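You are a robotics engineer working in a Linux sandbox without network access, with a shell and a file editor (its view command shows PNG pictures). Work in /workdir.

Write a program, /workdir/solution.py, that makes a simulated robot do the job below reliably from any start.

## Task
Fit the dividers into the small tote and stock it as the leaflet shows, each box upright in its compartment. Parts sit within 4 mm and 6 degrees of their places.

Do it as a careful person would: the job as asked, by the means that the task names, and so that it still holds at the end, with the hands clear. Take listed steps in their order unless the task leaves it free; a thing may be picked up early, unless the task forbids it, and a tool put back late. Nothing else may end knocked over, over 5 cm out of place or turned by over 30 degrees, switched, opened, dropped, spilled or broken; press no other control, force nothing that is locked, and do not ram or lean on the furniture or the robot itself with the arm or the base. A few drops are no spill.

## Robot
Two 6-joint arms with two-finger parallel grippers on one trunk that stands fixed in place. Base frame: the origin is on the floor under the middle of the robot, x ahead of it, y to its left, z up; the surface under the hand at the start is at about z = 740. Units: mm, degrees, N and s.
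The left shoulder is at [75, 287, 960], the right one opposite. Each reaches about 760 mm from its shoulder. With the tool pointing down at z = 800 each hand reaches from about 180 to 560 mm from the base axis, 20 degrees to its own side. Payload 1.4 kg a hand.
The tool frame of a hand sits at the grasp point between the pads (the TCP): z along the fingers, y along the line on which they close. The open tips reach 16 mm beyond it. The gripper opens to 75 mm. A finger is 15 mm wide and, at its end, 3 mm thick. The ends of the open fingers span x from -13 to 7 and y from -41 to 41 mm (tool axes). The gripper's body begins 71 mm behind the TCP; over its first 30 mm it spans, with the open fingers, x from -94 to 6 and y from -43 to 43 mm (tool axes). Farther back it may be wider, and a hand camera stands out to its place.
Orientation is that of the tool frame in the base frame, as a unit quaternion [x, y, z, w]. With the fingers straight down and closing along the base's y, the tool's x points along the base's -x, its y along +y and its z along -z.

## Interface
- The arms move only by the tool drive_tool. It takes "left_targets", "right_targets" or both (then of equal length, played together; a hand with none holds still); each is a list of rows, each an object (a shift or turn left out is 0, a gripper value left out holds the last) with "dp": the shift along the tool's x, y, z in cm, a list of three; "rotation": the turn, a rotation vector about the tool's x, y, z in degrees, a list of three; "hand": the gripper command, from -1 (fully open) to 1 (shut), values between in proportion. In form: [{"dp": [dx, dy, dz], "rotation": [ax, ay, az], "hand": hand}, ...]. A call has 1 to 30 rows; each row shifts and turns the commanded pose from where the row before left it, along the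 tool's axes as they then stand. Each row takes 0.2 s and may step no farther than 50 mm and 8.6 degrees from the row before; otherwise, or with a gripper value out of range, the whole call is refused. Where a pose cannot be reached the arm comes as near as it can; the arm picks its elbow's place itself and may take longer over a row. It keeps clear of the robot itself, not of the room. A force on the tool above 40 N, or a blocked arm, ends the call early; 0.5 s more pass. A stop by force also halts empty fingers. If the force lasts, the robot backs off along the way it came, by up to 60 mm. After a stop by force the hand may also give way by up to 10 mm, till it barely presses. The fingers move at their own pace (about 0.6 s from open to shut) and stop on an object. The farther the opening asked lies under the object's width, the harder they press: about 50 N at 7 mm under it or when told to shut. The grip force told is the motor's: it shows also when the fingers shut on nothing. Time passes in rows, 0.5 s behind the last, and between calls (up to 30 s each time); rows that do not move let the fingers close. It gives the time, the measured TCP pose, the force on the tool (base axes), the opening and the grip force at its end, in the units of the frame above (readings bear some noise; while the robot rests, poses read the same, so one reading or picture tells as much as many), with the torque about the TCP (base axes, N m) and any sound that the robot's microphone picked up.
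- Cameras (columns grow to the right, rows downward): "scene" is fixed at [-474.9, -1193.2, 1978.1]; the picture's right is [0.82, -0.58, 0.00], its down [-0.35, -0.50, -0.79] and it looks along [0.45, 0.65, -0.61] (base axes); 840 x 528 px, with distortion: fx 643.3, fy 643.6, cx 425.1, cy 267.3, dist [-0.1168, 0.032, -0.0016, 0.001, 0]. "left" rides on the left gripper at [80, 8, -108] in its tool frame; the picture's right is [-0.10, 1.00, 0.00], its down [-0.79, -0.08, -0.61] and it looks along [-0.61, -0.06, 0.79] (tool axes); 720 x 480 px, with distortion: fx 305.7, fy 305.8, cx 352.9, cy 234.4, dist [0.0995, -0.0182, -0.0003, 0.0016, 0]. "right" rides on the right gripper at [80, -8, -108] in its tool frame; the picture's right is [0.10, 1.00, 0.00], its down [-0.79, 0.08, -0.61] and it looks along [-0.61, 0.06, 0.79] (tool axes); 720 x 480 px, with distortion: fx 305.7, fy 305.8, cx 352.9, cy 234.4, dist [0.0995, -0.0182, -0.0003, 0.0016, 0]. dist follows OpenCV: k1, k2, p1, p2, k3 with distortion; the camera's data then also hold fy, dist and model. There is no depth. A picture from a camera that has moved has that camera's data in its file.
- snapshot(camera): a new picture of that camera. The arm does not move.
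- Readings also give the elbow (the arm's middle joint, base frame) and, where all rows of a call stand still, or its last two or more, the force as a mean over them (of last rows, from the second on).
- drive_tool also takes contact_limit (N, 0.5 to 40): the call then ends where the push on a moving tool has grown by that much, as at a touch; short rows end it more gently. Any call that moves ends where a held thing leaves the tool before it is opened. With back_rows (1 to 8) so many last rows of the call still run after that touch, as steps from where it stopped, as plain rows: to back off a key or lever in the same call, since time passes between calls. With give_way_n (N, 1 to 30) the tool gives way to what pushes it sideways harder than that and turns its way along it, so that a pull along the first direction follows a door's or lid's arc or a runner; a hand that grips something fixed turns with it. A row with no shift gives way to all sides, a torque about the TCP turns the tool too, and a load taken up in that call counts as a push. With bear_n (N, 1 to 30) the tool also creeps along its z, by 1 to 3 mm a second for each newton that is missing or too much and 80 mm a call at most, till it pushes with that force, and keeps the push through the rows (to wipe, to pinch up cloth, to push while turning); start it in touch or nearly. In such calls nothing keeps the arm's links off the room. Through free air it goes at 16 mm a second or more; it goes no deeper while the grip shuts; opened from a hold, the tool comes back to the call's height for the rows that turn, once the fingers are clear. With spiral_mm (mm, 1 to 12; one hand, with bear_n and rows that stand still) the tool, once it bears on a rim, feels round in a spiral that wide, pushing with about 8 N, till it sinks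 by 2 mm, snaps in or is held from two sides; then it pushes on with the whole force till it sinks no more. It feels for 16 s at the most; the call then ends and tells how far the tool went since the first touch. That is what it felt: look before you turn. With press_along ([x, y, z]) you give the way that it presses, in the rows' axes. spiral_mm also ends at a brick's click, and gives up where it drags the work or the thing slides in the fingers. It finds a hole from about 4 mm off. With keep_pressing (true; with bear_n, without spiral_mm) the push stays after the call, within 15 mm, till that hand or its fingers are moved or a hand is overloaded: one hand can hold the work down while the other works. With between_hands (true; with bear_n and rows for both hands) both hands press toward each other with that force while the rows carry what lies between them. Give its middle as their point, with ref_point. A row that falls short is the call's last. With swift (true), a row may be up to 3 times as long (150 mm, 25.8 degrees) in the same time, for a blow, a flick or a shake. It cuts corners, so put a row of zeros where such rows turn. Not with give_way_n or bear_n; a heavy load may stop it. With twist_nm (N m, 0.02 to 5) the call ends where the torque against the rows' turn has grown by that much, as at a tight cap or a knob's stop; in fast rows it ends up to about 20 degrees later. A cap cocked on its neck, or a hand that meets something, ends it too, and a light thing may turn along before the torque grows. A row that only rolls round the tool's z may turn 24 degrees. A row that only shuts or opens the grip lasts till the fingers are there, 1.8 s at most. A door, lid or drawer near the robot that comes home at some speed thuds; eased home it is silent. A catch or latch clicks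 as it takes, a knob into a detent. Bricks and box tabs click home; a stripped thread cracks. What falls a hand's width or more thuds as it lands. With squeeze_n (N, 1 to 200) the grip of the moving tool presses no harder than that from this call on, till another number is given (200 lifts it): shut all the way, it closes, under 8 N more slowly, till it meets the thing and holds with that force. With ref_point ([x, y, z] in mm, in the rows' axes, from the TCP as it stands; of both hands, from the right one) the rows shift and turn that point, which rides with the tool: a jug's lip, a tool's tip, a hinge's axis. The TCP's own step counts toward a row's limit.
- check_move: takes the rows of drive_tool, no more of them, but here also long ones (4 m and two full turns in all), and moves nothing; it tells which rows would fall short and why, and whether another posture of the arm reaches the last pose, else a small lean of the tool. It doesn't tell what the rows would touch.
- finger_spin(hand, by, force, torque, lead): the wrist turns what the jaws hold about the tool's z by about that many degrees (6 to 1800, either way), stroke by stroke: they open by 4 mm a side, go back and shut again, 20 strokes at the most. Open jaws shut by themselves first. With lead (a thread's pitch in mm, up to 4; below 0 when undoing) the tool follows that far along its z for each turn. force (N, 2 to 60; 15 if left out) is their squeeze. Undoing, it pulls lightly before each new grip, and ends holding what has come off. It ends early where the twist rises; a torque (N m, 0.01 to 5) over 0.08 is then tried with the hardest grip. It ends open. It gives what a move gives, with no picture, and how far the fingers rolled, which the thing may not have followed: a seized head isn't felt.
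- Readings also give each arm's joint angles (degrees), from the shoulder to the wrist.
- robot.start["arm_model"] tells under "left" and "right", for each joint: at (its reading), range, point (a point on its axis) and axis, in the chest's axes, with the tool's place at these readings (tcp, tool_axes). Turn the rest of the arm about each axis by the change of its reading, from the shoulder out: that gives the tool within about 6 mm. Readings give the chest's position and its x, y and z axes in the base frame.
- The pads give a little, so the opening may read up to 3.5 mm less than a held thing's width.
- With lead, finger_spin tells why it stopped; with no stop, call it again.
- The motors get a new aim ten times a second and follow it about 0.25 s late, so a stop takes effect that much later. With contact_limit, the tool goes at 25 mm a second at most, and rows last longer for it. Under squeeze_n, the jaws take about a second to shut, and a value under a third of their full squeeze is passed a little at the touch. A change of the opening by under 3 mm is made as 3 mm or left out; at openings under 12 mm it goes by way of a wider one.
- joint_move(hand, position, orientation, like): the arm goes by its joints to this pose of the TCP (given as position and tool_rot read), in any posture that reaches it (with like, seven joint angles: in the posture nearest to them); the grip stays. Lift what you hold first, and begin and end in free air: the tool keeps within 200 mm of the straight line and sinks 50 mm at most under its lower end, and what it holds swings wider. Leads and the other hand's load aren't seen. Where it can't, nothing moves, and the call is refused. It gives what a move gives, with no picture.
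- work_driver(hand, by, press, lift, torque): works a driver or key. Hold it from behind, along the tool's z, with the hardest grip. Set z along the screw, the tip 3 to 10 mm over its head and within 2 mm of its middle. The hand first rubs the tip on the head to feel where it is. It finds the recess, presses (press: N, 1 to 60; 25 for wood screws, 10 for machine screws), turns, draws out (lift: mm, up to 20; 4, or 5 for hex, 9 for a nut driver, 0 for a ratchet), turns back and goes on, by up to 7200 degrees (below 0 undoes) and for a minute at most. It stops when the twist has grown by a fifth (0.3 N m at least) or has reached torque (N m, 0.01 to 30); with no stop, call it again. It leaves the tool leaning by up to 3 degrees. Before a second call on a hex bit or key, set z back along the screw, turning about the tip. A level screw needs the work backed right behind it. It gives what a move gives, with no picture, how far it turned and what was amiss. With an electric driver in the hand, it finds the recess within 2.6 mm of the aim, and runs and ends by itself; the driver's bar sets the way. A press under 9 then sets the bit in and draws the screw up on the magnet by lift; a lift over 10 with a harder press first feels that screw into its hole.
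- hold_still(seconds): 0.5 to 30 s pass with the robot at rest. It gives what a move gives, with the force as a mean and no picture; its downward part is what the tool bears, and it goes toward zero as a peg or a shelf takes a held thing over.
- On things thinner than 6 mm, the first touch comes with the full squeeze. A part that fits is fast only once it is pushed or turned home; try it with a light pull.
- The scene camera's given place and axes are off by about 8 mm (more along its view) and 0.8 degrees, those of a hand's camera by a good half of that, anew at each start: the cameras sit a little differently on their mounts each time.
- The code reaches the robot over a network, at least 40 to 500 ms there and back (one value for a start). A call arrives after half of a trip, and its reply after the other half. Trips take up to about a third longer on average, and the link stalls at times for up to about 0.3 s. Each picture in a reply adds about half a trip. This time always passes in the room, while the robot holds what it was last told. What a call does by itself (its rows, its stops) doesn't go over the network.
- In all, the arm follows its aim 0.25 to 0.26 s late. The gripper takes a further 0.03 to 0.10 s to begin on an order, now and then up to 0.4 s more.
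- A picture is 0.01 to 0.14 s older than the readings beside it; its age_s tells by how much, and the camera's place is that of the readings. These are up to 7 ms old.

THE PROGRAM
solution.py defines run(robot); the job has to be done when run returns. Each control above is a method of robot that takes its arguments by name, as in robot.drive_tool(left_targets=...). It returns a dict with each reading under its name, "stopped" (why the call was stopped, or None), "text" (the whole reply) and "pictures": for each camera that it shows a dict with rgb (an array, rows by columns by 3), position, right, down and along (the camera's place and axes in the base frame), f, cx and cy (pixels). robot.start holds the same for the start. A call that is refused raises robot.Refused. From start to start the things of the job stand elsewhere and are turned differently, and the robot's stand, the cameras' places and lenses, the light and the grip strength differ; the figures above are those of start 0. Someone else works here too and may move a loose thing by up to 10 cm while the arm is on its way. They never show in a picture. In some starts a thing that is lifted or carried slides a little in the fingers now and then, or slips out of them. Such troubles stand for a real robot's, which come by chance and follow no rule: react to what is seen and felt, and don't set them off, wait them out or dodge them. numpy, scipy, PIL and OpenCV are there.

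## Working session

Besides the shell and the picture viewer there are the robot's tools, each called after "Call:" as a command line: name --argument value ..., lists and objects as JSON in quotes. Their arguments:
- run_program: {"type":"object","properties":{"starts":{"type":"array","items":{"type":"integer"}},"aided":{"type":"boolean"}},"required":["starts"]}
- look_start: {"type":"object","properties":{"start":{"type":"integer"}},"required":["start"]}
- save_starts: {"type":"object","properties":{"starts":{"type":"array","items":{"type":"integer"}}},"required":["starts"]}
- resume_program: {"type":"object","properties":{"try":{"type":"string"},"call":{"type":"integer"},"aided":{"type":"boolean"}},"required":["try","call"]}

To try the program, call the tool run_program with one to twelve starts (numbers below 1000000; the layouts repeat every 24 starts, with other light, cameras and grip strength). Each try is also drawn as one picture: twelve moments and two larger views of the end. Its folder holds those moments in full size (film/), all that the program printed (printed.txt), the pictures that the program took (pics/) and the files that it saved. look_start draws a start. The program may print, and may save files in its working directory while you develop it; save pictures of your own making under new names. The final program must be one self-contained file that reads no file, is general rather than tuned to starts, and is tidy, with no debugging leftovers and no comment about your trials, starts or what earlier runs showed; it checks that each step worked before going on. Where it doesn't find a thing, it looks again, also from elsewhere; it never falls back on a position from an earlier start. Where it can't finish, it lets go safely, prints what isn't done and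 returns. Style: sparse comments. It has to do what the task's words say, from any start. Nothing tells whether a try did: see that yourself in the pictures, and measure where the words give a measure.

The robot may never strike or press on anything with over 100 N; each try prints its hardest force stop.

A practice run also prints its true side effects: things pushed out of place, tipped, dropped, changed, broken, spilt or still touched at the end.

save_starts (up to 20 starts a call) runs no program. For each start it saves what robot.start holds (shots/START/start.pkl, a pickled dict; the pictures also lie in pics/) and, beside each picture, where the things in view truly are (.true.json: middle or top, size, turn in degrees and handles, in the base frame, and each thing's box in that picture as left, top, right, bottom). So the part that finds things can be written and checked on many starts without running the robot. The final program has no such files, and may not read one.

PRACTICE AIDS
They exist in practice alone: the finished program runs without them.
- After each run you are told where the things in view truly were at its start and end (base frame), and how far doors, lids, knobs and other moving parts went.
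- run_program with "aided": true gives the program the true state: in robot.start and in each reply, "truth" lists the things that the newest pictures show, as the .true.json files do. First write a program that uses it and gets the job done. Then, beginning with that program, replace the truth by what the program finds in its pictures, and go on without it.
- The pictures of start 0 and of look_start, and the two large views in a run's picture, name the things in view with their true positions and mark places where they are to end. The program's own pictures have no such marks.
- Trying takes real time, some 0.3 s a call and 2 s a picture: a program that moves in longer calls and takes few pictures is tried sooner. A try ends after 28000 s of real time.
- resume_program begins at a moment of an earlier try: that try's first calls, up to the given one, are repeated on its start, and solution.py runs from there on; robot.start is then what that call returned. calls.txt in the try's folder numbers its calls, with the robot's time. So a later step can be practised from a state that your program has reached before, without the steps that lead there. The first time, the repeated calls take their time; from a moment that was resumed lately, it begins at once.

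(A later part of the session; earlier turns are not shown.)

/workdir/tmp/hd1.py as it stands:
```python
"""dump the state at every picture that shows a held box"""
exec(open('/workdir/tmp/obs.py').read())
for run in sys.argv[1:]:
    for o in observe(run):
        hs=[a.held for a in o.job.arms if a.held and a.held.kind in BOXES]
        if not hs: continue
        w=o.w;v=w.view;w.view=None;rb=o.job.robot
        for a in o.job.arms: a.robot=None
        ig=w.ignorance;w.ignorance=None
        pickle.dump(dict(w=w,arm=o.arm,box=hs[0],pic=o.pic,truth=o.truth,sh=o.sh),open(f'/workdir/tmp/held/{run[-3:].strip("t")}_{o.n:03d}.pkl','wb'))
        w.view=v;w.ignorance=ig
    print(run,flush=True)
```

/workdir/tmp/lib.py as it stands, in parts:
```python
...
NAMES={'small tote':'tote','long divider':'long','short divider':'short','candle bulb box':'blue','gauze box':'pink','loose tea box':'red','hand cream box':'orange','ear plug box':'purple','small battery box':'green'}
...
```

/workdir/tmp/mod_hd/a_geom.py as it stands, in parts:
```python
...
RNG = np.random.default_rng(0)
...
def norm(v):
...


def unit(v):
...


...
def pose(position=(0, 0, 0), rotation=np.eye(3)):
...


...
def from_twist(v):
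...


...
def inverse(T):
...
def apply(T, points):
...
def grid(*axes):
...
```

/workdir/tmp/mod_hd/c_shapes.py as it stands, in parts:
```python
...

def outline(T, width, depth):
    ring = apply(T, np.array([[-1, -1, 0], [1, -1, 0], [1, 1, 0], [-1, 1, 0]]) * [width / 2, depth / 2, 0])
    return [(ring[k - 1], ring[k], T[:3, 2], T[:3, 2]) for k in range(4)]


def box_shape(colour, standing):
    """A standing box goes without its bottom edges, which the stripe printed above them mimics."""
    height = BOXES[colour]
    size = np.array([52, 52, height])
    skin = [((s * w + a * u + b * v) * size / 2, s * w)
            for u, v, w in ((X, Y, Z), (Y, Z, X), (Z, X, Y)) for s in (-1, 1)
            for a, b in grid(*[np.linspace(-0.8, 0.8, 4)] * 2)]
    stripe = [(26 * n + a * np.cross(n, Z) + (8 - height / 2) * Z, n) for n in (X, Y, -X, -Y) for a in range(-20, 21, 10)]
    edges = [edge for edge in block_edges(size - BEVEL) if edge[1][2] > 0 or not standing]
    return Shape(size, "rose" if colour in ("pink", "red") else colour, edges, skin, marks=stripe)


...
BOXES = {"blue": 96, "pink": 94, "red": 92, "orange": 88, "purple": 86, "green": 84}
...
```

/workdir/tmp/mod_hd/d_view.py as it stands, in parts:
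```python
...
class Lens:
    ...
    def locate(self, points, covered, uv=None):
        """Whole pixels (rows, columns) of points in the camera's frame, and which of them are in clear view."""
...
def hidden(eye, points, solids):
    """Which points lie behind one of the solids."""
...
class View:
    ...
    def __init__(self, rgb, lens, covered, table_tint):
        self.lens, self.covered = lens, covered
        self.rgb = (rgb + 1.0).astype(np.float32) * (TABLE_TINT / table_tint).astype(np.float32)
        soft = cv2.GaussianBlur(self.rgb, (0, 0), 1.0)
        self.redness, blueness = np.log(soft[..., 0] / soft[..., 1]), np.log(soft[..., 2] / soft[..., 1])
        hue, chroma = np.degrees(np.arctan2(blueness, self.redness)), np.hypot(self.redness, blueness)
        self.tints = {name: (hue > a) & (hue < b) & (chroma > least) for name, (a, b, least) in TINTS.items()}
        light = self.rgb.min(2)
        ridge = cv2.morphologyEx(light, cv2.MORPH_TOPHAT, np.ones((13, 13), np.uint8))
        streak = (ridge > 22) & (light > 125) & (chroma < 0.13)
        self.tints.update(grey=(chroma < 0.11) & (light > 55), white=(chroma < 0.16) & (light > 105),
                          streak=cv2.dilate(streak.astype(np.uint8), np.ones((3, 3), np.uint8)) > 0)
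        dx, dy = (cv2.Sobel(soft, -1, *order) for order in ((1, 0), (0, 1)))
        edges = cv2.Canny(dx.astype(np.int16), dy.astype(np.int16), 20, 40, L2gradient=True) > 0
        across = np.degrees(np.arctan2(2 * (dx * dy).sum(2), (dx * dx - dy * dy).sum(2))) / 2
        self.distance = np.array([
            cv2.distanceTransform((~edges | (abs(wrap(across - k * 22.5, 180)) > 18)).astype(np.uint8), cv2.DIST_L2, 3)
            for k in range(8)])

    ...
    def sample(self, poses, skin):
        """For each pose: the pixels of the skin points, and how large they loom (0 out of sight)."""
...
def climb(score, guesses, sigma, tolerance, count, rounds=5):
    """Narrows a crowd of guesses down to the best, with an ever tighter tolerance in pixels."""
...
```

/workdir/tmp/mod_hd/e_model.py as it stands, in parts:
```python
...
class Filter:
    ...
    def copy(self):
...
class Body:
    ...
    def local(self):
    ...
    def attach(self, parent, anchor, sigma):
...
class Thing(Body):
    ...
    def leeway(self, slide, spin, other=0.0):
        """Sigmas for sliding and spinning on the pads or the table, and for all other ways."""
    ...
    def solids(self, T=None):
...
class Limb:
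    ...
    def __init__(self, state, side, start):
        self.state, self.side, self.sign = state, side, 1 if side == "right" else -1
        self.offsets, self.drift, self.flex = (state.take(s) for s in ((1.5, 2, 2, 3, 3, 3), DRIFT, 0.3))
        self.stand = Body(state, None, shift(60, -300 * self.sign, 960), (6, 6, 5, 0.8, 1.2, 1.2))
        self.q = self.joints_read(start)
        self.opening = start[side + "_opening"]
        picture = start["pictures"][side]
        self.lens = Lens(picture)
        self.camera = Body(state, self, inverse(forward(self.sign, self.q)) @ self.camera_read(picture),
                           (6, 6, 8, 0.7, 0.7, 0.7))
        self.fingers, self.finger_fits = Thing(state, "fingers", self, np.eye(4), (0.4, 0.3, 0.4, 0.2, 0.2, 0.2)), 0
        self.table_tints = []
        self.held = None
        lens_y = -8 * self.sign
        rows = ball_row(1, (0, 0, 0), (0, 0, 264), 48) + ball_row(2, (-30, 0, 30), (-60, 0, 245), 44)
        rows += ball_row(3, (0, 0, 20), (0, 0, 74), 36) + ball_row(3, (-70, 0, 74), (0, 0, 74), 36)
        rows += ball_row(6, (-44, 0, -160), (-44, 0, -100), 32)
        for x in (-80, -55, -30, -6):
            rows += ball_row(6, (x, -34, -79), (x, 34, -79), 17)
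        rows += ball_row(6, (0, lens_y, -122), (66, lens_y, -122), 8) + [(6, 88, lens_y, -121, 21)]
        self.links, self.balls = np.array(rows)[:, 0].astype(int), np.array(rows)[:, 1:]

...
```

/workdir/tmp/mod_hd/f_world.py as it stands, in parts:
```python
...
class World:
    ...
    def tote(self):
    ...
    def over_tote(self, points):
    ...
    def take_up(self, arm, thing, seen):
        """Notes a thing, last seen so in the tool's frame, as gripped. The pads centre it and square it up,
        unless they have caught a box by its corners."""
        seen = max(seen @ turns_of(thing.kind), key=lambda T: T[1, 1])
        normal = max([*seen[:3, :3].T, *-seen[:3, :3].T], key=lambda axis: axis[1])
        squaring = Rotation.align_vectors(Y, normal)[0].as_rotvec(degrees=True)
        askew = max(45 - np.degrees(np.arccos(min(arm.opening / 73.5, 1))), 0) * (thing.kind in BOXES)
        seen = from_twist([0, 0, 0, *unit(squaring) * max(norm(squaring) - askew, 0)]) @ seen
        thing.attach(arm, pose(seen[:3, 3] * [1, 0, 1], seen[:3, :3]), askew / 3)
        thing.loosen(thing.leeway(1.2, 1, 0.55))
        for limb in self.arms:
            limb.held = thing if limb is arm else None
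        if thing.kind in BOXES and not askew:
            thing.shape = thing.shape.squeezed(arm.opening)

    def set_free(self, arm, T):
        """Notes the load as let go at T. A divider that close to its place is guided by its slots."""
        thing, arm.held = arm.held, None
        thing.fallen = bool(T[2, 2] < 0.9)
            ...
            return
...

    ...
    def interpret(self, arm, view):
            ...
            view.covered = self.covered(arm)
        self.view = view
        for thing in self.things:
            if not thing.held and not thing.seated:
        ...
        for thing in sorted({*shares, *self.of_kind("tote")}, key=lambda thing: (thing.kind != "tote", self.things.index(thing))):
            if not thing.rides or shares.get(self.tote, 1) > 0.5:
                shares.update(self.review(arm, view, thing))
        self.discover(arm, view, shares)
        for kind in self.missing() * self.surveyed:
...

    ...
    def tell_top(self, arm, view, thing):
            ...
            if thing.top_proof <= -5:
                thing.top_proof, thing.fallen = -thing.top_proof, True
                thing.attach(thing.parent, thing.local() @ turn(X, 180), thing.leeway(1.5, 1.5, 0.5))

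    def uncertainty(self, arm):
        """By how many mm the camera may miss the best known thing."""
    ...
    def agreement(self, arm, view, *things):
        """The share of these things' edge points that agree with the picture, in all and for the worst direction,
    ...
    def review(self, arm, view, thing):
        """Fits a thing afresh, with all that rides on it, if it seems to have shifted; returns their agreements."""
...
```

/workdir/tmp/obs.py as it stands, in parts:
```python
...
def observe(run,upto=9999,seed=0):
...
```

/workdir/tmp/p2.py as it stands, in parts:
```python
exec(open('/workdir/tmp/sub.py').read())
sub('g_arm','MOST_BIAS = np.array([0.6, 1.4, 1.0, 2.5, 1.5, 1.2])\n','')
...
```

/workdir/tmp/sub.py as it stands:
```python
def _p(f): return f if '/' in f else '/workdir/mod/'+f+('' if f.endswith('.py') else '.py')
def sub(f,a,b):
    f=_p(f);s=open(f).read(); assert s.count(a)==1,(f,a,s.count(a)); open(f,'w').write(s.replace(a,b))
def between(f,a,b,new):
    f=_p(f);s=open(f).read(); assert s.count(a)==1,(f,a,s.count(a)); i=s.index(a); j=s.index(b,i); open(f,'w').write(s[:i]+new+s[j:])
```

View /workdir/tmp/a.png

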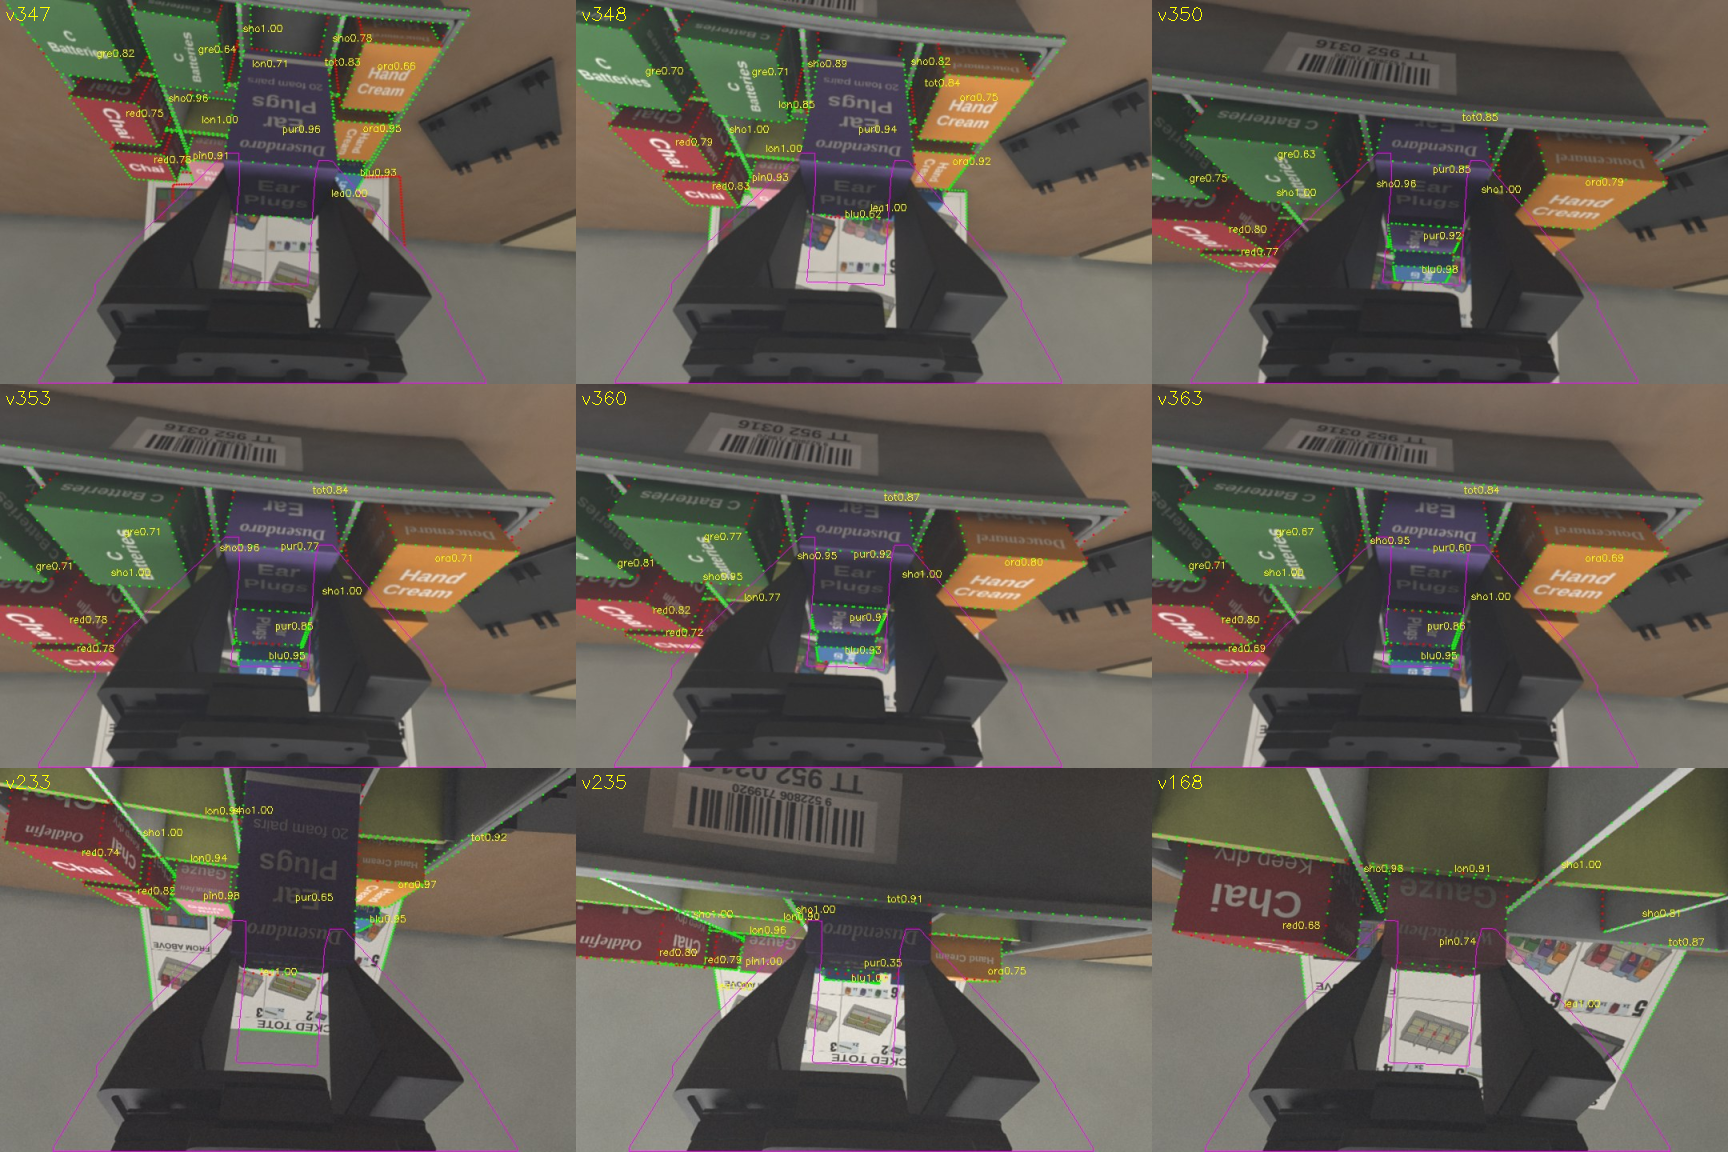

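```bash
cd /workdir; pkill -f hd1.py; rm -rf tmp/held/*; ls runs | head -80 | tr '\n' ' '; python - <<'E'
exec(open('tmp/sub.py').read())
sub('d_view','''        streak = (ridge > 22)''','''        self.lettering = cv2.GaussianBlur(ridge / (light + 10), (0, 0), 1.5)
        streak = (ridge > 22)''')
between('c_shapes','    skin = [((s * w + a * u','    stripe =','')
sub('c_shapes','''"red") else colour, edges, skin, marks=stripe)''','''"red") else colour, edges, on_block(size, 4), marks=stripe)''')
sub('c_shapes','''def outline(T, width''','''def on_block(size, count):
    """Points on all faces of a block, with their normals."""
    return np.array([((s * w + a * u + b * v) * size / 2, s * w) for u, v, w in ((X, Y, Z), (Y, Z, X), (Z, X, Y))
                     for s in (-1, 1) for a, b in grid(*[np.linspace(-0.8, 0.8, count)] * 2)])


def outline(T, width''')
sub('e_model','''        self.held = None
''','''        self.held, self.view, self.lettering = None, None, None
''')
sub('f_world','''        normal = max([*seen''','''        arm.lettering = self.copy_lettering(arm, thing, seen) if thing.kind in BOXES else None
        normal = max([*seen''')
sub('f_world','''    def set_free(self''','''    def in_plain_sight(self, arm, box, local, spots):
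        """The pixels of spots on a box that has this pose in the tool's frame, and which of them the last picture shows."""
        at, loom = arm.view.sample(inverse(arm.camera.local()) @ local, spots)
        behind = hidden(arm.camera.pose()[:3, 3], apply(arm.pose() @ local, spots[:, 0]), self.solids(but=[box]))
        return at, (loom > 0.3 * loom.max()) & ~behind

    def copy_lettering(self, arm, box, local):
        """Spots on a box and what is printed there."""
        spots = on_block(2 * box.shape.half, 36)
        at, shown = self.in_plain_sight(arm, box, local, spots)
        return spots[shown], arm.view.lettering[at][shown]

    def match_lettering(self, arm):
        """Finds a held box by its lettering, as it was seen before the grip; False if that does not match."""
        box, (spots, ink) = arm.held, arm.lettering
        shown = RNG.permutation(np.flatnonzero(self.in_plain_sight(arm, box, box.local(), spots)[1]))[:600]
        if len(shown) < 200:
            return False
        points, ink = spots[shown, 0], unit(ink[shown] - ink[shown].mean())
        back, middle = inverse(arm.camera.local()) @ box.local(), pose(points.mean(0))

        def moves(v):
            return middle @ from_twist(v) @ inverse(middle)

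        def likeness(v):
            seen = arm.view.lettering[arm.lens.locate(apply(back @ moves(v), points), arm.view.covered)[0]]
            return unit(seen - seen.mean(1, keepdims=True)) @ ink

        def score(v, _):
            return likeness(v) - 0.015 * np.log1p(((v / box.leeway(0.6, 0.5, 0.3)) ** 2).sum(1) / 4) - ((v / box.leeway(np.inf, np.inf, 10)) ** 2).sum(1)

        crowd = RNG.normal(size=(3000, 6)) * box.leeway(9, 9, 0.3) * RNG.random((3000, 1)) ** 0.7
        best = climb(score, crowd, box.leeway(1.5, 1.5, 0.5), 0, 400, 7)
        match = likeness(best[None])[0]
        self.notes.append(("lettering", len(shown), round(match, 2), round(likeness(0 * best[None])[0], 2), best.round(1), True))
        if match > 0.6:
            box.attach(arm, box.local() @ moves(best), 0.1)
        return match > 0.6

    def set_free(self''')
sub('f_world','''        self.view = view
''','''        self.view = arm.view = view
        read = [arm.held] if arm.held and arm.lettering and self.match_lettering(arm) else []
''')
sub('f_world','''            if not thing.rides or shares.get(self.tote, 1) > 0.5:
                shares.update(self.review(arm, view, thing))
''','''            if thing not in read and (not thing.rides or shares.get(self.tote, 1) > 0.5):
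                shares.update(self.review(arm, view, thing))
        shares.update(dict.fromkeys(read, 1))
''')
sub('f_world','''                thing.top_proof, thing.fallen = -thing.top_proof, True
''','''                thing.top_proof, thing.fallen = -thing.top_proof, True
                if thing.held:
                    thing.parent.lettering = None
''')
E
cat > tmp/hd2.py <<'E'
"""held boxes by lettering: estimate against truth; dumps the state before each match"""
exec(open('/workdir/tmp/obs.py').read())
np.set_printoptions(precision=1,suppress=True,linewidth=220,sign=' ',floatmode='fixed')
_ml=World.match_lettering;cur={}
def ml(self,arm):
    rb=[a.robot for a in self.arms];ig=self.ignorance;self.ignorance=None;views=[a.view for a in self.arms];self.view=None
    for a in self.arms:
        a.robot=None
        if a is not arm: a.view=None
    v=arm.view;arm.view=copy.copy(v);arm.view.distance=arm.view.tints=arm.view.redness=None;arm.view.rgb=v.rgb.clip(0,255).astype(np.uint8)
    cur['p']=pickle.dumps(dict(w=self,arm=arm))
    for a,r,v in zip(self.arms,rb,views): a.robot=r;a.view=v
    self.ignorance=ig;self.view=arm.view
    return _ml(self,arm)
World.match_lettering=ml
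for run in sys.argv[1:]:
    for o in observe(run):
        t=o.arm.held;w=o.w
        if not(t and t.kind in BOXES): continue
        if 'p' in cur: open(f'/workdir/tmp/held/{run[-3:].strip("t")}_{o.n:03d}.pkl','wb').write(cur.pop('p'))
        c=[u for u in o.truth if NAMES.get(u['name'])==t.kind];to=[u for u in o.truth if 'tote' in u['name']]
        L=[k[1:-1] for k in w.notes if k[0]=='lettering'];R=o.arm.pose()[:3,:3];e=None;tilt='?'
        if c:
            u=min(c,key=lambda u:norm(t.pose()[:3,3]-u['centre']));tilt=u['tilt']
            if to and w.over_tote(t.pose()[:3,3]):
                e=(t.pose()[:3,3]-w.tote.pose()[:3,3])-(np.array(u['centre'])-to[0]['centre'])
                y=unit(R[:,1]*[1,1,0]);x=np.cross(y,Z);x*=-np.sign(x@R[:,0]);e=np.array([e@x,e@y,e[2]])
        print(run[-3:],o.n,t.kind[:3],'pitch %2.0f'%np.degrees(np.arccos(-R[2,2])),'h %3.0f'%(t.pose()[2,3]-t.shape.half[2]-744),'tilt %.1f'%np.degrees(np.arccos(t.pose()[2,2])),tilt,'err',e,'|',*(L[0] if L else ()),'| edges %.2f'%w.agreement(o.arm,w.view,t)[0],flush=True)
E
(python tmp/hd2.py 021_start133 021_start130 019_start104 > tmp/o1.txt 2>&1 &); (python tmp/hd2.py 021_start140 019_start115 021_start134 > tmp/o2.txt 2>&1 &); sleep 420; cat tmp/o1.txt tmp/o2.txt
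```

```text
002_start1 004_start7 005_start7 006_start12 006_start5 006_start7 007_start7 008_start12 008_start5 009_start16 009_start5 010_start0 010_start5 011_start0 012_start0 012_start22 012_start5 013_start0 013_start22 013_start5 014_start0 014_start22 014_start5 015_start11 015_start19 015_start2 015_start3 015_start4 015_start9 016_start12 016_start19 016_start2 016_start4 016_start9 017_start2 017_start9 018_start2 019_start104 019_start108 019_start115 019_start98 020_start2 020_start8 021_start130 021_start133 021_start134 021_start137 021_start140 021_start143 133 205 red pitch 36 h 103 tilt 0.7 1 err None | 600 0.98 0.97 [ 0.2 -0.2  0.2 -0.1 -0.1  0.0] | edges 0.96
133 206 red pitch 36 h 104 tilt 0.7 1 err [-0.5 -1.6 -0.2] | 600 0.98 0.97 [-0.0  0.1 -0.2 -0.1 -0.1  0.0] | edges 0.85
133 207 red pitch 37 h  70 tilt 2.3 2 err [-0.7 -2.0 -0.5] | 600 0.98 0.15 [ 0.7  0.3 -5.1  0.1 -1.8 -0.1] | edges 0.82
133 208 red pitch 36 h  73 tilt 0.8 1 err [-0.4 -2.3 -0.2] | 600 0.98 0.97 [-0.0  0.0 -0.2  0.0  0.0  0.0] | edges 0.86
133 209 red pitch 35 h  73 tilt 0.5 1 err [-0.5 -1.7 -0.5] | 600 0.98 0.97 [-0.0  0.2 -0.1 -0.0  0.1 -0.0] | edges 0.86
133 210 red pitch 36 h  48 tilt 0.7 1 err [-1.3 -1.6 -1.0] | 600 0.93 0.91 [-0.2  0.1 -0.0  0.0 -0.0 -0.0] | edges 0.88
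133 211 red pitch 35 h   3 tilt 0.5 0 err [-0.4 -1.6 -0.8] | 504 0.93 0.92 [ 0.3  0.1 -0.1 -0.0  0.0 -0.1] | edges 0.59
133 212 red pitch 36 h   3 tilt 0.8 1 err [-1.0 -1.7 -1.1] | 540 0.92 0.91 [ 0.0  0.2 -0.3  0.0 -0.0 -0.0] | edges 0.63
133 213 red pitch 35 h   2 tilt 0.5 0 err [-0.5 -1.7 -0.9] | 504 0.92 0.91 [ 0.3  0.1 -0.2 -0.0 -0.0 -0.0] | edges 0.62
133 218 blu pitch 50 h 101 tilt 1.1 1 err None | 600 0.96 0.9 [ 0.3  0.5 -0.0  0.1  0.1  0.0] | edges 1.00
133 219 blu pitch 50 h 105 tilt 1.2 1 err [ 1.8 -1.0 -0.6] | 600 0.96 0.95 [-0.0  0.1 -0.1  0.1  0.3 -0.1] | edges 0.97
133 220 blu pitch 51 h  74 tilt 0.5 0 err [ 1.5 -1.0 -0.0] | 600 0.96 0.95 [-0.1  0.1  0.0  0.1  0.4  0.0] | edges 0.97
133 221 blu pitch 51 h  46 tilt 0.4 0 err [ 1.0 -1.0 -0.7] | 600 0.96 0.96 [ 0.0  0.1  0.0  0.0 -0.2  0.1] | edges 0.94
133 222 blu pitch 51 h   3 tilt 0.3 1 err [ 0.9 -0.9 -0.5] | 493 0.9 0.9 [ 0.0  0.1  0.0  0.0 -0.0 -0.0] | edges 0.67
133 223 blu pitch 51 h   4 tilt 0.2 1 err [ 1.7 -1.3 -0.1] | 493 0.96 0.96 [ 0.1  0.0  0.0  0.0 -0.1  0.0] | edges 0.67
133 228 blu pitch 44 h 108 tilt 0.8 0 err None | | edges 0.98
133 229 blu pitch 42 h 105 tilt 1.9 2 err [ 2.9 -1.5  0.6] | | edges 0.93
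133 230 blu pitch 44 h  73 tilt 0.2 0 err [ 2.3 -1.4  0.3] | | edges 0.93
133 231 blu pitch 44 h  47 tilt 0.2 0 err [ 2.1 -1.4  0.4] | | edges 0.95
133 232 blu pitch 44 h   3 tilt 0.1 0 err [ 1.6 -1.3  0.2] | | edges 0.81
133 237 pin pitch 37 h 102 tilt 1.1 3 err None | 600 0.97 0.92 [ 0.6  0.5 -0.7  0.1 -0.2 -0.0] | edges 0.68
133 238 pin pitch 37 h  97 tilt 3.7 3 err [ 1.2 -1.3 -0.3] | 600 0.97 -0.01 [  2.8  -0.0 -14.1   0.2  -3.5  -0.0] | edges 0.75
133 239 pin pitch 37 h  58 tilt 2.7 3 err [ 1.0 -1.5 -0.4] | 600 0.98 0.97 [-0.1 -0.0 -0.1 -0.0  0.5  0.0] | edges 0.58
133 240 pin pitch 36 h  31 tilt 2.6 2 err [ 1.1 -1.5 -0.5] | 600 0.96 0.92 [ 0.4  0.0 -0.1  0.1 -0.4 -0.0] | edges 0.65
133 241 pin pitch 31 h  30 tilt 2.7 2 err [ 2.6 -1.2  1.4] | 600 0.85 0.77 [ 0.4  0.0  0.2  0.1 -4.6 -0.1] | edges 0.25
133 242 pin pitch 33 h  -0 tilt 0.6 1 err [ 1.4 -1.9 -0.4] | 576 0.96 0.89 [ 0.7  0.0 -0.1 -0.2  4.2 -0.1] | edges 0.61
133 246 pin pitch 32 h  84 tilt 4.7 5 err [ 5.9  0.6  0.0] | 600 0.97 0.95 [-0.4 -0.1  0.2  0.0  0.8  0.1] | edges 0.69
133 247 pin pitch 32 h  84 tilt 4.8 5 err [ 5.6  0.5 -0.5] | 600 0.97 0.96 [-0.0 -0.0 -0.1 -0.0  0.3 -0.0] | edges 0.67
133 250 pin pitch 33 h  74 tilt 5.1 5 err [ 0.8 -0.7 -0.5] | 600 0.97 0.03 [ 4.5 -0.0  0.3 -0.0  0.9  0.1] | edges 0.74
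133 251 pin pitch 34 h  84 tilt 5.1 5 err [ 0.7 -0.5 -0.6] | 600 0.97 0.97 [ 0.0 -0.0 -0.0  0.0  0.0 -0.0] | edges 0.87
133 252 pin pitch 30 h  61 tilt 3.6 3 err [ 0.2 -0.5 -0.7] | 600 0.96 0.78 [ 1.1 -0.5 -0.1 -0.4 -1.3  0.3] | edges 0.61
133 253 pin pitch 30 h  61 tilt 3.5 3 err [ 0.2 -0.5 -0.7] | 600 0.97 0.96 [ 0.0 -0.0 -0.1 -0.0 -0.0 -0.0] | edges 0.62
133 256 pin pitch 32 h 127 tilt 1.2 1 err None | 600 0.97 0.96 [-0.1 -0.1 -0.0 -0.1 -0.1 -0.0] | edges 0.62
133 257 pin pitch 32 h 128 tilt 1.1 1 err None | 600 0.97 0.97 [-0.1  0.1  0.1 -0.1 -0.0 -0.0] | edges 0.62
133 258 pin pitch 31 h  77 tilt 1.4 1 err None | 600 0.97 0.97 [ 0.1  0.0 -0.0 -0.0  0.1 -0.0] | edges 0.66
133 259 pin pitch 32 h  51 tilt 0.8 1 err None | 600 0.97 0.97 [-0.0 -0.0 -0.0  0.0  0.0 -0.0] | edges 0.70
133 260 pin pitch 32 h   7 tilt 0.5 0 err None | 600 0.97 0.97 [ 0.1  0.0  0.1 -0.1  0.1 -0.0] | edges 0.79
133 261 pin pitch 33 h  -2 tilt 0.5 0 err None | 600 0.97 0.97 [ 0.1  0.0 -0.0  0.0  0.2  0.1] | edges 0.77
133 262 pin pitch 33 h  -2 tilt 0.9 1 err None | 600 0.97 0.97 [ 0.2  0.0 -0.1 -0.0  0.0 -0.0] | edges 0.75
133 268 pin pitch 37 h 105 tilt 0.4 0 err None | 600 0.98 0.93 [ 0.2  0.3  0.2  0.1  0.0  0.0] | edges 0.71
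133 269 pin pitch 37 h 109 tilt 0.3 0 err [-0.4 -1.5 -0.2] | 600 0.98 0.97 [ 0.3 -0.0 -0.3  0.0 -0.2  0.0] | edges 0.80
133 270 pin pitch 37 h  71 tilt 0.5 0 err [-0.0 -0.7 -0.6] | 600 0.98 0.98 [ 0.1  0.1 -0.2 -0.0 -0.0  0.1] | edges 0.90
133 271 pin pitch 37 h  44 tilt 0.6 0 err [ 0.4 -1.0 -0.7] | 600 0.97 0.94 [ 0.3  0.1 -0.1 -0.0 -0.3  0.1] | edges 0.87
133 272 pin pitch 37 h  44 tilt 0.6 0 err [ 0.2 -1.2 -0.9] | 600 0.96 0.88 [-0.2  0.1 -0.1  0.1  1.6  0.0] | edges 0.65
133 273 pin pitch 38 h   6 tilt 0.2 1 err [-0.2 -1.0 -0.8] | 559 0.96 0.95 [ 0.3  0.1  0.0  0.1 -0.2  0.0] | edges 0.47
133 274 pin pitch 37 h  -1 tilt 0.8 0 err [ 0.6 -0.8 -1.2] | 450 0.97 0.96 [ 0.3 -0.0 -0.1 -0.0 -0.0  0.1] | edges 0.35
133 275 pin pitch 37 h   2 tilt 0.3 0 err [ 1.1 -1.0 -1.8] | 539 0.92 0.91 [ 0.3  0.1 -0.3 -0.1 -0.1  0.1] | edges 0.25
133 276 pin pitch 38 h   5 tilt 0.1 1 err [ 0.9 -1.1 -1.3] | 560 0.95 0.95 [-0.0  0.0  0.0 -0.0  0.1  0.1] | edges 0.30
133 281 ora pitch 51 h  98 tilt 1.2 1 err None | 600 0.98 0.95 [-0.2  0.3 -0.3  0.0  0.1  0.0] | edges 0.82
133 282 ora pitch 50 h  96 tilt 1.5 2 err [ 1.6  0.5 -0.3] | 600 0.96 0.38 [ 1.6  0.1 -4.4  0.1 -1.8  0.1] | edges 0.74
133 283 ora pitch 50 h  72 tilt 1.1 1 err [ 2.4 -0.0 -0.5] | 600 0.96 0.96 [ 0.0  0.0 -0.0  0.0  0.2 -0.0] | edges 0.74
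133 284 ora pitch 51 h  47 tilt 1.6 2 err [ 2.5  0.4 -0.6] | 600 0.97 0.96 [ 0.0  0.1  0.0 -0.0 -0.2  0.0] | edges 0.91
133 285 ora pitch 51 h   3 tilt 1.6 1 err [ 2.7  0.4 -0.6] | 405 0.94 0.92 [ 0.1 -0.0  0.3  0.0 -0.1 -0.0] | edges 0.84
133 290 red pitch 57 h  95 tilt 1.5 2 err None | 600 0.96 0.39 [-0.9  1.1 -2.9  0.6  0.4 -0.1] | edges 0.91
133 291 red pitch 57 h 106 tilt 1.2 1 err [-0.1  0.9 -0.1] | 600 0.95 0.94 [-0.0  0.0 -0.3  0.1 -0.1  0.0] | edges 0.94
133 292 red pitch 58 h  72 tilt 0.3 0 err [-1.0  0.2 -0.0] | 600 0.96 0.95 [-0.2  0.0 -0.1  0.0 -0.1 -0.0] | edges 0.91
133 293 red pitch 58 h  47 tilt 0.3 0 err [-1.1 -0.2 -0.4] | 600 0.95 0.95 [ 0.3 -0.0 -0.2  0.0  0.1  0.0] | edges 0.81
133 294 red pitch 58 h   3 tilt 0.5 1 err [-1.2  0.3 -0.3] | 411 0.96 0.95 [ 0.3  0.0  0.1 -0.1  0.1  0.1] | edges 0.77
133 295 red pitch 59 h   4 tilt 0.4 1 err [-0.9  0.1 -0.4] | 447 0.96 0.95 [ 0.0 -0.0 -0.1 -0.0  0.1 -0.0] | edges 0.77
133 296 red pitch 59 h   4 tilt 0.4 1 err [-0.9 -0.5 -0.3] | 447 0.96 0.96 [ 0.1 -0.0 -0.1 -0.1 -0.0  0.0] | edges 0.92
133 301 pur pitch 37 h 104 tilt 0.4 0 err None | 600 0.97 0.96 [ 0.1  0.2 -0.2  0.1 -0.2 -0.0] | edges 0.96
133 302 pur pitch 37 h 103 tilt 1.8 2 err [ 1.1  0.7 -1.3] | 600 0.97 0.41 [ 2.1  0.2 -4.6  0.0 -1.8 -0.1] | edges 0.48
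133 303 pur pitch 35 h  70 tilt 0.1 1 err [ 1.5  0.3 -1.3] | 600 0.97 0.96 [ 0.1  0.0 -0.2  0.0  0.1 -0.1] | edges 0.42
133 304 pur pitch 35 h  47 tilt 0.3 1 err [ 1.6  0.4 -1.6] | 600 0.87 0.86 [ 0.1 -0.0 -0.0  0.0  0.0  0.0] | edges 0.35
133 305 pur pitch 35 h   2 tilt 0.2 1 err [ 1.8  0.0 -1.5] | 426 0.92 0.91 [ 0.6  0.0 -0.0 -0.0 -0.3 -0.0] | edges 0.12
133 306 pur pitch 35 h   4 tilt 0.0 1 err [ 1.9  0.2 -1.0] | 499 0.97 0.97 [-0.0  0.0 -0.1 -0.0  0.2  0.0] | edges 0.11
133 311 ora pitch 36 h 103 tilt 1.2 1 err None | 600 0.98 0.87 [ 0.7  0.2  0.5  0.1 -0.2 -0.0] | edges 0.87
133 312 ora pitch 36 h 105 tilt 1.2 1 err [ 2.4  0.8 -0.1] | 600 0.98 0.97 [ 0.1  0.1 -0.1 -0.0  0.0  0.0] | edges 0.83
133 313 ora pitch 38 h  72 tilt 0.5 0 err [ 2.3  1.1  0.0] | 600 0.98 0.98 [ 0.2  0.0 -0.2  0.0 -0.1 -0.0] | edges 0.87
133 314 ora pitch 38 h  50 tilt 0.5 1 err [ 2.5  1.5  0.1] | 600 0.92 0.91 [-0.1  0.1 -0.1  0.1 -0.0  0.0] | edges 0.81
133 315 ora pitch 37 h   4 tilt 0.6 0 err [ 3.1  1.3  0.4] | 339 0.94 0.92 [ 0.2  0.2  0.0  0.1 -0.2 -0.1] | edges 0.74
133 322 gre pitch 29 h  96 tilt 1.4 5 err None | 600 0.97 0.57 [-0.6  0.2 -1.8  0.0 -0.3 -0.1] | edges 0.84
133 323 gre pitch 29 h 101 tilt 1.4 2 err [-1.1  1.0  1.1] | 600 0.98 0.98 [-0.0  0.0  0.1  0.0 -0.1 -0.0] | edges 0.51
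133 324 gre pitch 30 h  72 tilt 0.6 0 err [-0.6  1.3  0.8] | 600 0.97 0.97 [ 0.0 -0.1 -0.1 -0.0  0.1 -0.1] | edges 0.55
133 325 gre pitch 30 h  49 tilt 1.1 0 err [-0.2  0.8  1.2] | 600 0.94 0.92 [ 0.3  0.1 -0.0 -0.0 -0.4  0.0] | edges 0.33
133 326 gre pitch 31 h   3 tilt 1.1 0 err [-0.7  1.3  0.5] | 600 0.98 0.98 [ 0.1 -0.0 -0.1 -0.1  0.0 -0.1] | edges 0.56
133 336 gre pitch  9 h  99 tilt 1.5 1 err None | 600 0.98 0.97 [-0.0  0.3  0.0  0.1  0.1 -0.0] | edges 1.00
133 337 gre pitch  9 h  95 tilt 1.8 2 err [-1.5  1.2  1.7] | 600 0.98 -0.19 [-0.3  0.1 -9.4  0.0 -3.2  0.2] | edges 0.77
133 338 gre pitch  5 h  72 tilt 2.2 2 err [-1.9  1.0  1.0] | 600 0.97 0.97 [ 0.2 -0.0 -0.3 -0.1  0.0 -0.0] | edges 0.77
133 339 gre pitch  7 h  75 tilt 0.0 0 err [-1.6  0.4  1.0] | 600 0.97 0.97 [ 0.1  0.0 -0.2  0.0  0.2  0.0] | edges 0.86
133 340 gre pitch  7 h  51 tilt 0.2 0 err [-2.2  1.3  1.0] | 600 0.97 0.97 [ 0.0  0.0 -0.2  0.0  0.0  0.0] | edges 0.91
133 341 gre pitch  7 h   5 tilt 0.1 0 err [-1.8  0.3  1.0] | 600 0.96 0.96 [ 0.0  0.0  0.1 -0.1 -0.1 -0.0] | edges 0.66
133 346 pur pitch 20 h  93 tilt 0.3 3 err None | 600 0.94 0.73 [ 0.3  0.3 -1.6 -0.1 -0.1 -0.2] | edges 0.98
133 347 pur pitch 20 h 110 tilt 0.4 0 err [ 1.7  0.8 -0.3] | 600 0.96 0.96 [ 0.0  0.0 -0.1  0.0 -0.0 -0.0] | edges 0.88
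133 348 pur pitch 20 h  71 tilt 0.1 0 err [ 1.7  0.5 -0.6] | 600 0.95 0.95 [ 0.0 -0.0 -0.1  0.0 -0.0 -0.0] | edges 0.76
133 349 pur pitch 20 h  47 tilt 0.4 0 err [ 1.3  0.7 -0.8] | 600 0.95 0.95 [ 0.1  0.0 -0.0 -0.0  0.2  0.0] | edges 0.67
133 350 pur pitch 19 h   2 tilt 0.5 1 err [ 1.2  1.1 -0.4] | 600 0.95 0.95 [ 0.1  0.1 -0.0  0.0 -0.1 -0.0] | edges 0.48
133 351 pur pitch 15 h   2 tilt 5.1 5 err [ 1.0  0.9 -0.2] | 600 0.95 0.94 [ 0.1 -0.0 -0.0  0.0 -0.2 -0.0] | edges 0.89
133 352 pur pitch 14 h   2 tilt 6.1 6 err [ 1.5  1.0 -0.8] | 600 0.93 0.92 [-0.0 -0.0 -0.1  0.0  0.0 -0.1] | edges 0.83
133 353 pur pitch 14 h   2 tilt 5.9 6 err [ 1.5  0.9 -0.9] | 600 0.93 0.93 [ 0.1 -0.0 -0.1 -0.0  0.1 -0.0] | edges 0.73
140 141 blu pitch 30 h  92 tilt 0.3 0 err None | 600 0.97 0.3 [ 1.7  0.1  1.7  0.2  0.1 -0.0] | edges 1.00
140 142 blu pitch 29 h 105 tilt 0.9 0 err None | 600 0.97 0.97 [ 0.3 -0.1 -0.2 -0.0  0.2 -0.1] | edges 0.92
140 143 blu pitch 29 h  68 tilt 1.0 1 err None | 600 0.97 0.96 [ 0.2 -0.1 -0.2  0.0 -0.1  0.1] | edges 0.90
140 144 blu pitch 29 h  43 tilt 0.9 0 err None | 600 0.97 0.97 [ 0.1 -0.0 -0.1  0.0  0.0 -0.0] | edges 0.94
140 145 blu pitch 29 h  -1 tilt 1.0 1 err None | 600 0.77 0.77 [ 0.1  0.0 -0.0 -0.0 -0.0  0.0] | edges 0.44
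140 146 blu pitch 29 h  -1 tilt 1.0 1 err None | 600 0.78 0.78 [ 0.0  0.0 -0.0 -0.0 -0.1  0.0] | edges 0.56
140 147 blu pitch 29 h  -1 tilt 0.9 0 err None | 600 0.8 0.8 [ 0.4  0.0 -0.3  0.1  0.1  0.1] | edges 0.40
140 152 red pitch 36 h 101 tilt 0.8 1 err None | 600 0.98 0.8 [-0.4 -0.0 -0.9 -0.0 -0.1 -0.1] | edges 0.96
140 153 red pitch 36 h 105 tilt 0.8 1 err [-0.3 -1.3  0.4] | 600 0.95 0.94 [ 0.2  0.1 -0.2 -0.1  0.0  0.0] | edges 0.79
140 154 red pitch 37 h  72 tilt 0.3 0 err [-0.4 -0.7  0.6] | 600 0.95 0.95 [-0.1  0.0  0.2 -0.1 -0.0 -0.0] | edges 0.85
140 155 red pitch 37 h  47 tilt 1.4 0 err [-0.5 -1.0 -0.4] | 600 0.91 0.85 [-0.1  0.0 -0.1 -0.2  1.4 -0.0] | edges 0.64
140 156 red pitch 37 h   4 tilt 0.5 0 err [-0.2 -1.6 -1.0] | 563 0.91 0.9 [ 0.4  0.0 -0.3  0.1 -0.5  0.0] | edges 0.21
140 161 pin pitch 44 h 107 tilt 0.6 0 err None | 600 0.96 0.93 [ 0.2  0.2  0.0 -0.0  0.0 -0.0] | edges 0.91
140 162 pin pitch 43 h  98 tilt 0.9 1 err [ 1.9 -0.6 -0.5] | 600 0.93 0.29 [ 2.0 -0.1 -4.1 -0.1 -0.5  0.1] | edges 0.19
140 163 pin pitch 45 h  70 tilt 1.6 2 err [ 1.3 -1.0 -0.8] | 600 0.94 0.94 [ 0.0  0.1 -0.1  0.1 -0.2 -0.0] | edges 0.26
140 164 pin pitch 45 h  67 tilt 1.6 2 err [ 1.7 -0.6 -1.5] | 600 0.94 0.93 [ 0.0  0.0  0.0  0.0  0.1 -0.0] | edges 0.28
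140 165 pin pitch 45 h  70 tilt 1.6 2 err [ 1.8 -0.2 -1.6] | 600 0.93 0.92 [ 0.0  0.0 -0.0 -0.0  0.2  0.0] | edges 0.26
140 166 pin pitch 45 h  44 tilt 2.4 2 err [ 2.2 -0.5 -0.3] | 600 0.92 0.84 [ 0.4 -0.1  0.1 -0.0 -0.9 -0.0] | edges 0.26
140 167 pin pitch 45 h   0 tilt 2.5 3 err [ 1.5 -0.6 -0.5] | 448 0.91 0.9 [-0.1 -0.0  0.2  0.0  0.1 -0.0] | edges 0.38
140 168 pin pitch 45 h   1 tilt 2.5 3 err [ 1.3 -0.6 -1.0] | 484 0.9 0.89 [ 0.2  0.0  0.0 -0.0  0.0  0.0] | edges 0.43
140 173 blu pitch 20 h 105 tilt 0.5 0 err None | 600 0.99 0.98 [ 0.0 -0.2 -0.1  0.0 -0.2 -0.1] | edges 0.98
140 174 blu pitch 20 h 110 tilt 0.3 0 err [-1.0 -0.8 -0.2] | 600 0.99 0.99 [ 0.0 -0.1  0.1 -0.1 -0.0  0.0] | edges 0.95
140 175 blu pitch 20 h  73 tilt 0.5 0 err [-0.5 -0.7 -0.3] | 600 0.99 0.98 [ 0.0 -0.0 -0.3  0.0 -0.0 -0.0] | edges 0.97
140 176 blu pitch 20 h  46 tilt 0.5 1 err [-0.2 -0.7 -0.5] | 600 0.99 0.99 [-0.0  0.1 -0.1 -0.0  0.0  0.0] | edges 0.95
140 177 blu pitch 20 h  47 tilt 0.6 1 err [-0.7 -0.8 -0.7] | 600 0.99 0.98 [-0.1  0.0  0.1 -0.0 -0.1  0.0] | edges 0.98
140 178 blu pitch 20 h   4 tilt 0.3 0 err [-0.8 -0.5 -0.7] | 600 0.99 0.98 [-0.0 -0.0 -0.1  0.0 -0.0 -0.0] | edges 0.85
140 179 blu pitch 20 h   8 tilt 0.4 0 err [-1.2 -0.7 -0.0] | 600 0.99 0.98 [-0.0 -0.1  0.0 -0.1 -0.1 -0.0] | edges 0.88
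140 180 blu pitch 20 h   6 tilt 0.2 0 err [-0.9 -1.0 -0.2] | 600 0.99 0.99 [ 0.0 -0.1 -0.1  0.1 -0.1 -0.0] | edges 0.88
140 181 blu pitch 20 h   3 tilt 0.2 0 err [-0.6 -0.6 -0.4] | 600 0.99 0.99 [ 0.1 -0.0 -0.4  0.0  0.0  0.0] | edges 0.90
140 186 blu pitch 20 h 108 tilt 0.1 0 err None | 600 0.97 0.9 [-0.2 -0.1 -0.4  0.0  0.2  0.1] | edges 0.98
140 187 blu pitch 20 h 112 tilt 0.1 0 err [ 1.6 -0.8 -0.0] | 600 0.96 0.95 [ 0.2 -0.1 -0.1  0.0  0.0 -0.0] | edges 0.93
140 188 blu pitch 20 h  74 tilt 0.3 0 err [ 2.1 -0.3 -0.3] | 600 0.95 0.95 [-0.0 -0.1  0.1  0.0  0.2  0.0] | edges 0.91
140 189 blu pitch 20 h  50 tilt 0.4 0 err [ 1.7 -0.3 -0.7] | 600 0.95 0.95 [ 0.1 -0.0  0.0 -0.0 -0.2  0.0] | edges 0.91
140 190 blu pitch 20 h   4 tilt 0.2 0 err [ 1.5 -0.9 -0.3] | 600 0.95 0.95 [ 0.0 -0.0  0.0  0.0  0.1 -0.0] | edges 0.94
140 195 ora pitch 35 h  44 tilt 1.7 2 err None | 600 0.98 0.73 [ 0.4 -0.2  1.2 -0.1 -0.0 -0.0] | edges 0.98
140 196 ora pitch 36 h 107 tilt 0.7 1 err [ 0.1  1.3 -0.2] | 600 0.98 0.97 [ 0.1 -0.0  0.1 -0.0  0.1 -0.1] | edges 0.89
140 197 ora pitch 37 h  72 tilt 0.4 0 err [ 0.9  1.2  0.3] | 600 0.98 0.98 [-0.1 -0.0  0.2 -0.0  0.2 -0.1] | edges 0.94
140 198 ora pitch 37 h  48 tilt 0.2 0 err [ 0.3  1.6 -0.5] | 600 0.95 0.95 [ 0.1 -0.0 -0.1  0.0  0.4 -0.0] | edges 0.73
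140 199 ora pitch 37 h   4 tilt 0.3 0 err [ 0.9  1.1  0.1] | 411 0.96 0.92 [ 0.3 -0.0  0.2 -0.0  0.1 -0.0] | edges 0.83
140 204 red pitch 30 h 108 tilt 0.3 0 err None | 600 0.99 0.99 [-0.0 -0.0  0.0 -0.0  0.0 -0.0] | edges 0.96
140 205 red pitch 29 h 107 tilt 1.3 1 err [-0.8 -0.6  0.5] | 600 0.98 0.98 [-0.1 -0.0  0.0  0.0 -0.0 -0.1] | edges 0.96
140 206 red pitch 30 h  76 tilt 0.4 0 err [-0.4 -0.3 -0.2] | 600 0.98 0.98 [ 0.1 -0.1 -0.1 -0.0  0.1 -0.0] | edges 0.86
140 207 red pitch 30 h  47 tilt 0.4 0 err [-1.0 -0.3 -0.1] | 600 0.92 0.91 [ 0.0 -0.1 -0.1  0.1  0.3 -0.0] | edges 0.88
140 208 red pitch 30 h   2 tilt 0.1 0 err [-1.0 -0.9 -0.4] | 600 0.97 0.96 [-0.1 -0.0 -0.0 -0.1 -0.0 -0.0] | edges 0.57
140 213 pur pitch 10 h  87 tilt 0.2 0 err None | 600 0.97 0.92 [-0.3 -0.1 -0.4  0.0  0.1 -0.0] | edges 0.98
140 214 pur pitch  9 h 108 tilt 0.8 1 err [ 1.0 -0.5 -0.4] | 600 0.93 0.92 [ 0.2 -0.1 -0.2  0.1  0.2  0.0] | edges 0.94
140 215 pur pitch 10 h  74 tilt 0.4 0 err [ 0.9  0.0 -0.1] | 600 0.95 0.94 [ 0.0 -0.1  0.0 -0.1  0.1 -0.0] | edges 0.98
140 216 pur pitch 10 h  48 tilt 0.3 0 err [ 0.6 -0.5 -0.5] | 600 0.95 0.94 [ 0.1 -0.1 -0.0  0.0 -0.1  0.0] | edges 1.00
140 217 pur pitch 10 h   5 tilt 0.8 0 err [ 1.7 -0.1 -0.3] | 600 0.92 0.86 [ 0.8 -0.0 -0.4  0.0 -1.0 -0.0] | edges 0.69
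140 222 ora pitch  0 h 107 tilt 0.3 0 err None | 600 0.98 0.98 [ 0.0 -0.1 -0.0 -0.0 -0.0 -0.0] | edges 0.98
140 223 ora pitch  1 h 104 tilt 0.9 1 err None | 600 0.98 0.98 [ 0.1 -0.1 -0.2 -0.0 -0.1 -0.1] | edges 1.00
140 224 ora pitch  0 h  67 tilt 0.5 0 err None | 600 0.98 0.98 [-0.0 -0.1  0.0  0.0 -0.0  0.0] | edges 1.00
140 225 ora pitch  0 h  44 tilt 0.1 0 err None | 600 0.98 0.98 [-0.0  0.0  0.0 -0.0  0.0  0.0] | edges 0.96
140 226 ora pitch  0 h  -0 tilt 0.1 0 err None | 600 0.98 0.98 [ 0.0 -0.1 -0.0 -0.1 -0.1 -0.0] | edges 0.98
140 231 pur pitch 44 h 106 tilt 0.3 0 err None | 600 0.98 0.96 [-0.1  0.1 -0.2  0.1 -0.0  0.0] | edges 0.91
140 232 pur pitch 43 h 109 tilt 0.7 1 err [ 0.1  0.7  0.5] | 600 0.97 0.96 [-0.0 -0.1 -0.1 -0.1 -0.1  0.0] | edges 0.84
140 233 pur pitch 45 h  71 tilt 2.4 3 err [ 1.3  0.8 -0.5] | 600 0.96 0.17 [ 1.4 -0.1 -4.3 -0.1 -0.7  0.1] | edges 0.44
140 234 pur pitch 46 h  41 tilt 2.6 3 err [ 2.1  0.7 -0.9] | 600 0.96 0.96 [ 0.1 -0.1 -0.1  0.0 -0.0  0.1] | edges 0.55
140 235 pur pitch 46 h   1 tilt 3.2 4 err [ 1.7  0.4 -0.9] | 231 0.94 0.89 [ 0.5  0.0  0.1 -0.1  0.1 -0.1] | edges 0.20
140 240 gre pitch 19 h 100 tilt 1.3 0 err None | 600 0.98 0.98 [ 0.1  0.1 -0.1 -0.0 -0.0  0.1] | edges 1.00
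140 241 gre pitch 18 h 101 tilt 1.0 0 err [-39.7 430.5 104.7] | 600 0.94 0.37 [ 0.4 -0.1 -3.8 -0.1 -2.2  0.2] | edges 0.91
140 242 gre pitch 17 h  72 tilt 0.3 0 err [-34.0 428.0  76.3] | 600 0.95 0.94 [ 0.2 -0.1 -0.1 -0.0 -0.2  0.1] | edges 0.93
140 243 gre pitch 17 h  48 tilt 0.9 0 err [-35.7 429.0  52.1] | 600 0.94 0.93 [ 0.0 -0.2  0.0  0.1  0.3 -0.0] | edges 0.88
140 244 gre pitch 17 h   6 tilt 0.4 0 err [-35.8 427.0   9.9] | 600 0.96 0.95 [ 0.0 -0.0  0.1  0.0  0.0  0.0] | edges 0.97
140 249 gre pitch 10 h 100 tilt 1.2 1 err None | 600 0.98 0.58 [-1.2 -0.2 -1.2 -0.1  0.1  0.2] | edges 0.98
140 250 gre pitch  9 h 105 tilt 1.3 1 err [-0.9 -0.0  0.4] | 600 0.95 0.95 [-0.0 -0.0 -0.1 -0.1 -0.2  0.0] | edges 0.91
140 251 gre pitch 10 h  73 tilt 0.2 0 err [-0.8  0.2  0.4] | 600 0.94 0.94 [ 0.0  0.1 -0.1 -0.1 -0.0 -0.0] | edges 0.87
140 252 gre pitch 10 h  50 tilt 0.1 0 err [-0.2  0.3 -0.1] | 600 0.95 0.95 [ 0.0 -0.1 -0.1  0.0  0.0  0.0] | edges 0.92
140 253 gre pitch 10 h   4 tilt 0.2 0 err [-0.8 -0.3  0.2] | 600 0.91 0.91 [ 0.0 -0.1 -0.1  0.1 -0.1  0.1] | edges 0.87
140 258 ora pitch  0 h 107 tilt 0.2 0 err None | 600 0.99 0.97 [-0.0 -0.2 -0.0 -0.1  0.0  0.0] | edges 0.96
140 259 ora pitch  1 h 109 tilt 0.5 0 err [ 2.0  0.5 -0.5] | 600 0.97 0.96 [ 0.1 -0.0 -0.1  0.0  0.1 -0.0] | edges 0.95
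140 260 ora pitch  0 h  73 tilt 0.1 0 err [ 1.9  0.2  0.1] | 600 0.96 0.95 [ 0.1 -0.0  0.0  0.0  0.1 -0.0] | edges 0.96
140 261 ora pitch  1 h  49 tilt 0.6 0 err [ 1.5  0.3 -0.1] | 600 0.96 0.96 [ 0.1  0.0  0.1 -0.0  0.1  0.0] | edges 1.00
140 262 ora pitch  1 h   5 tilt 0.1 0 err [ 1.5  0.3 -0.1] | 600 0.95 0.94 [-0.0 -0.0  0.2  0.0 -0.1 -0.0] | edges 0.91
```

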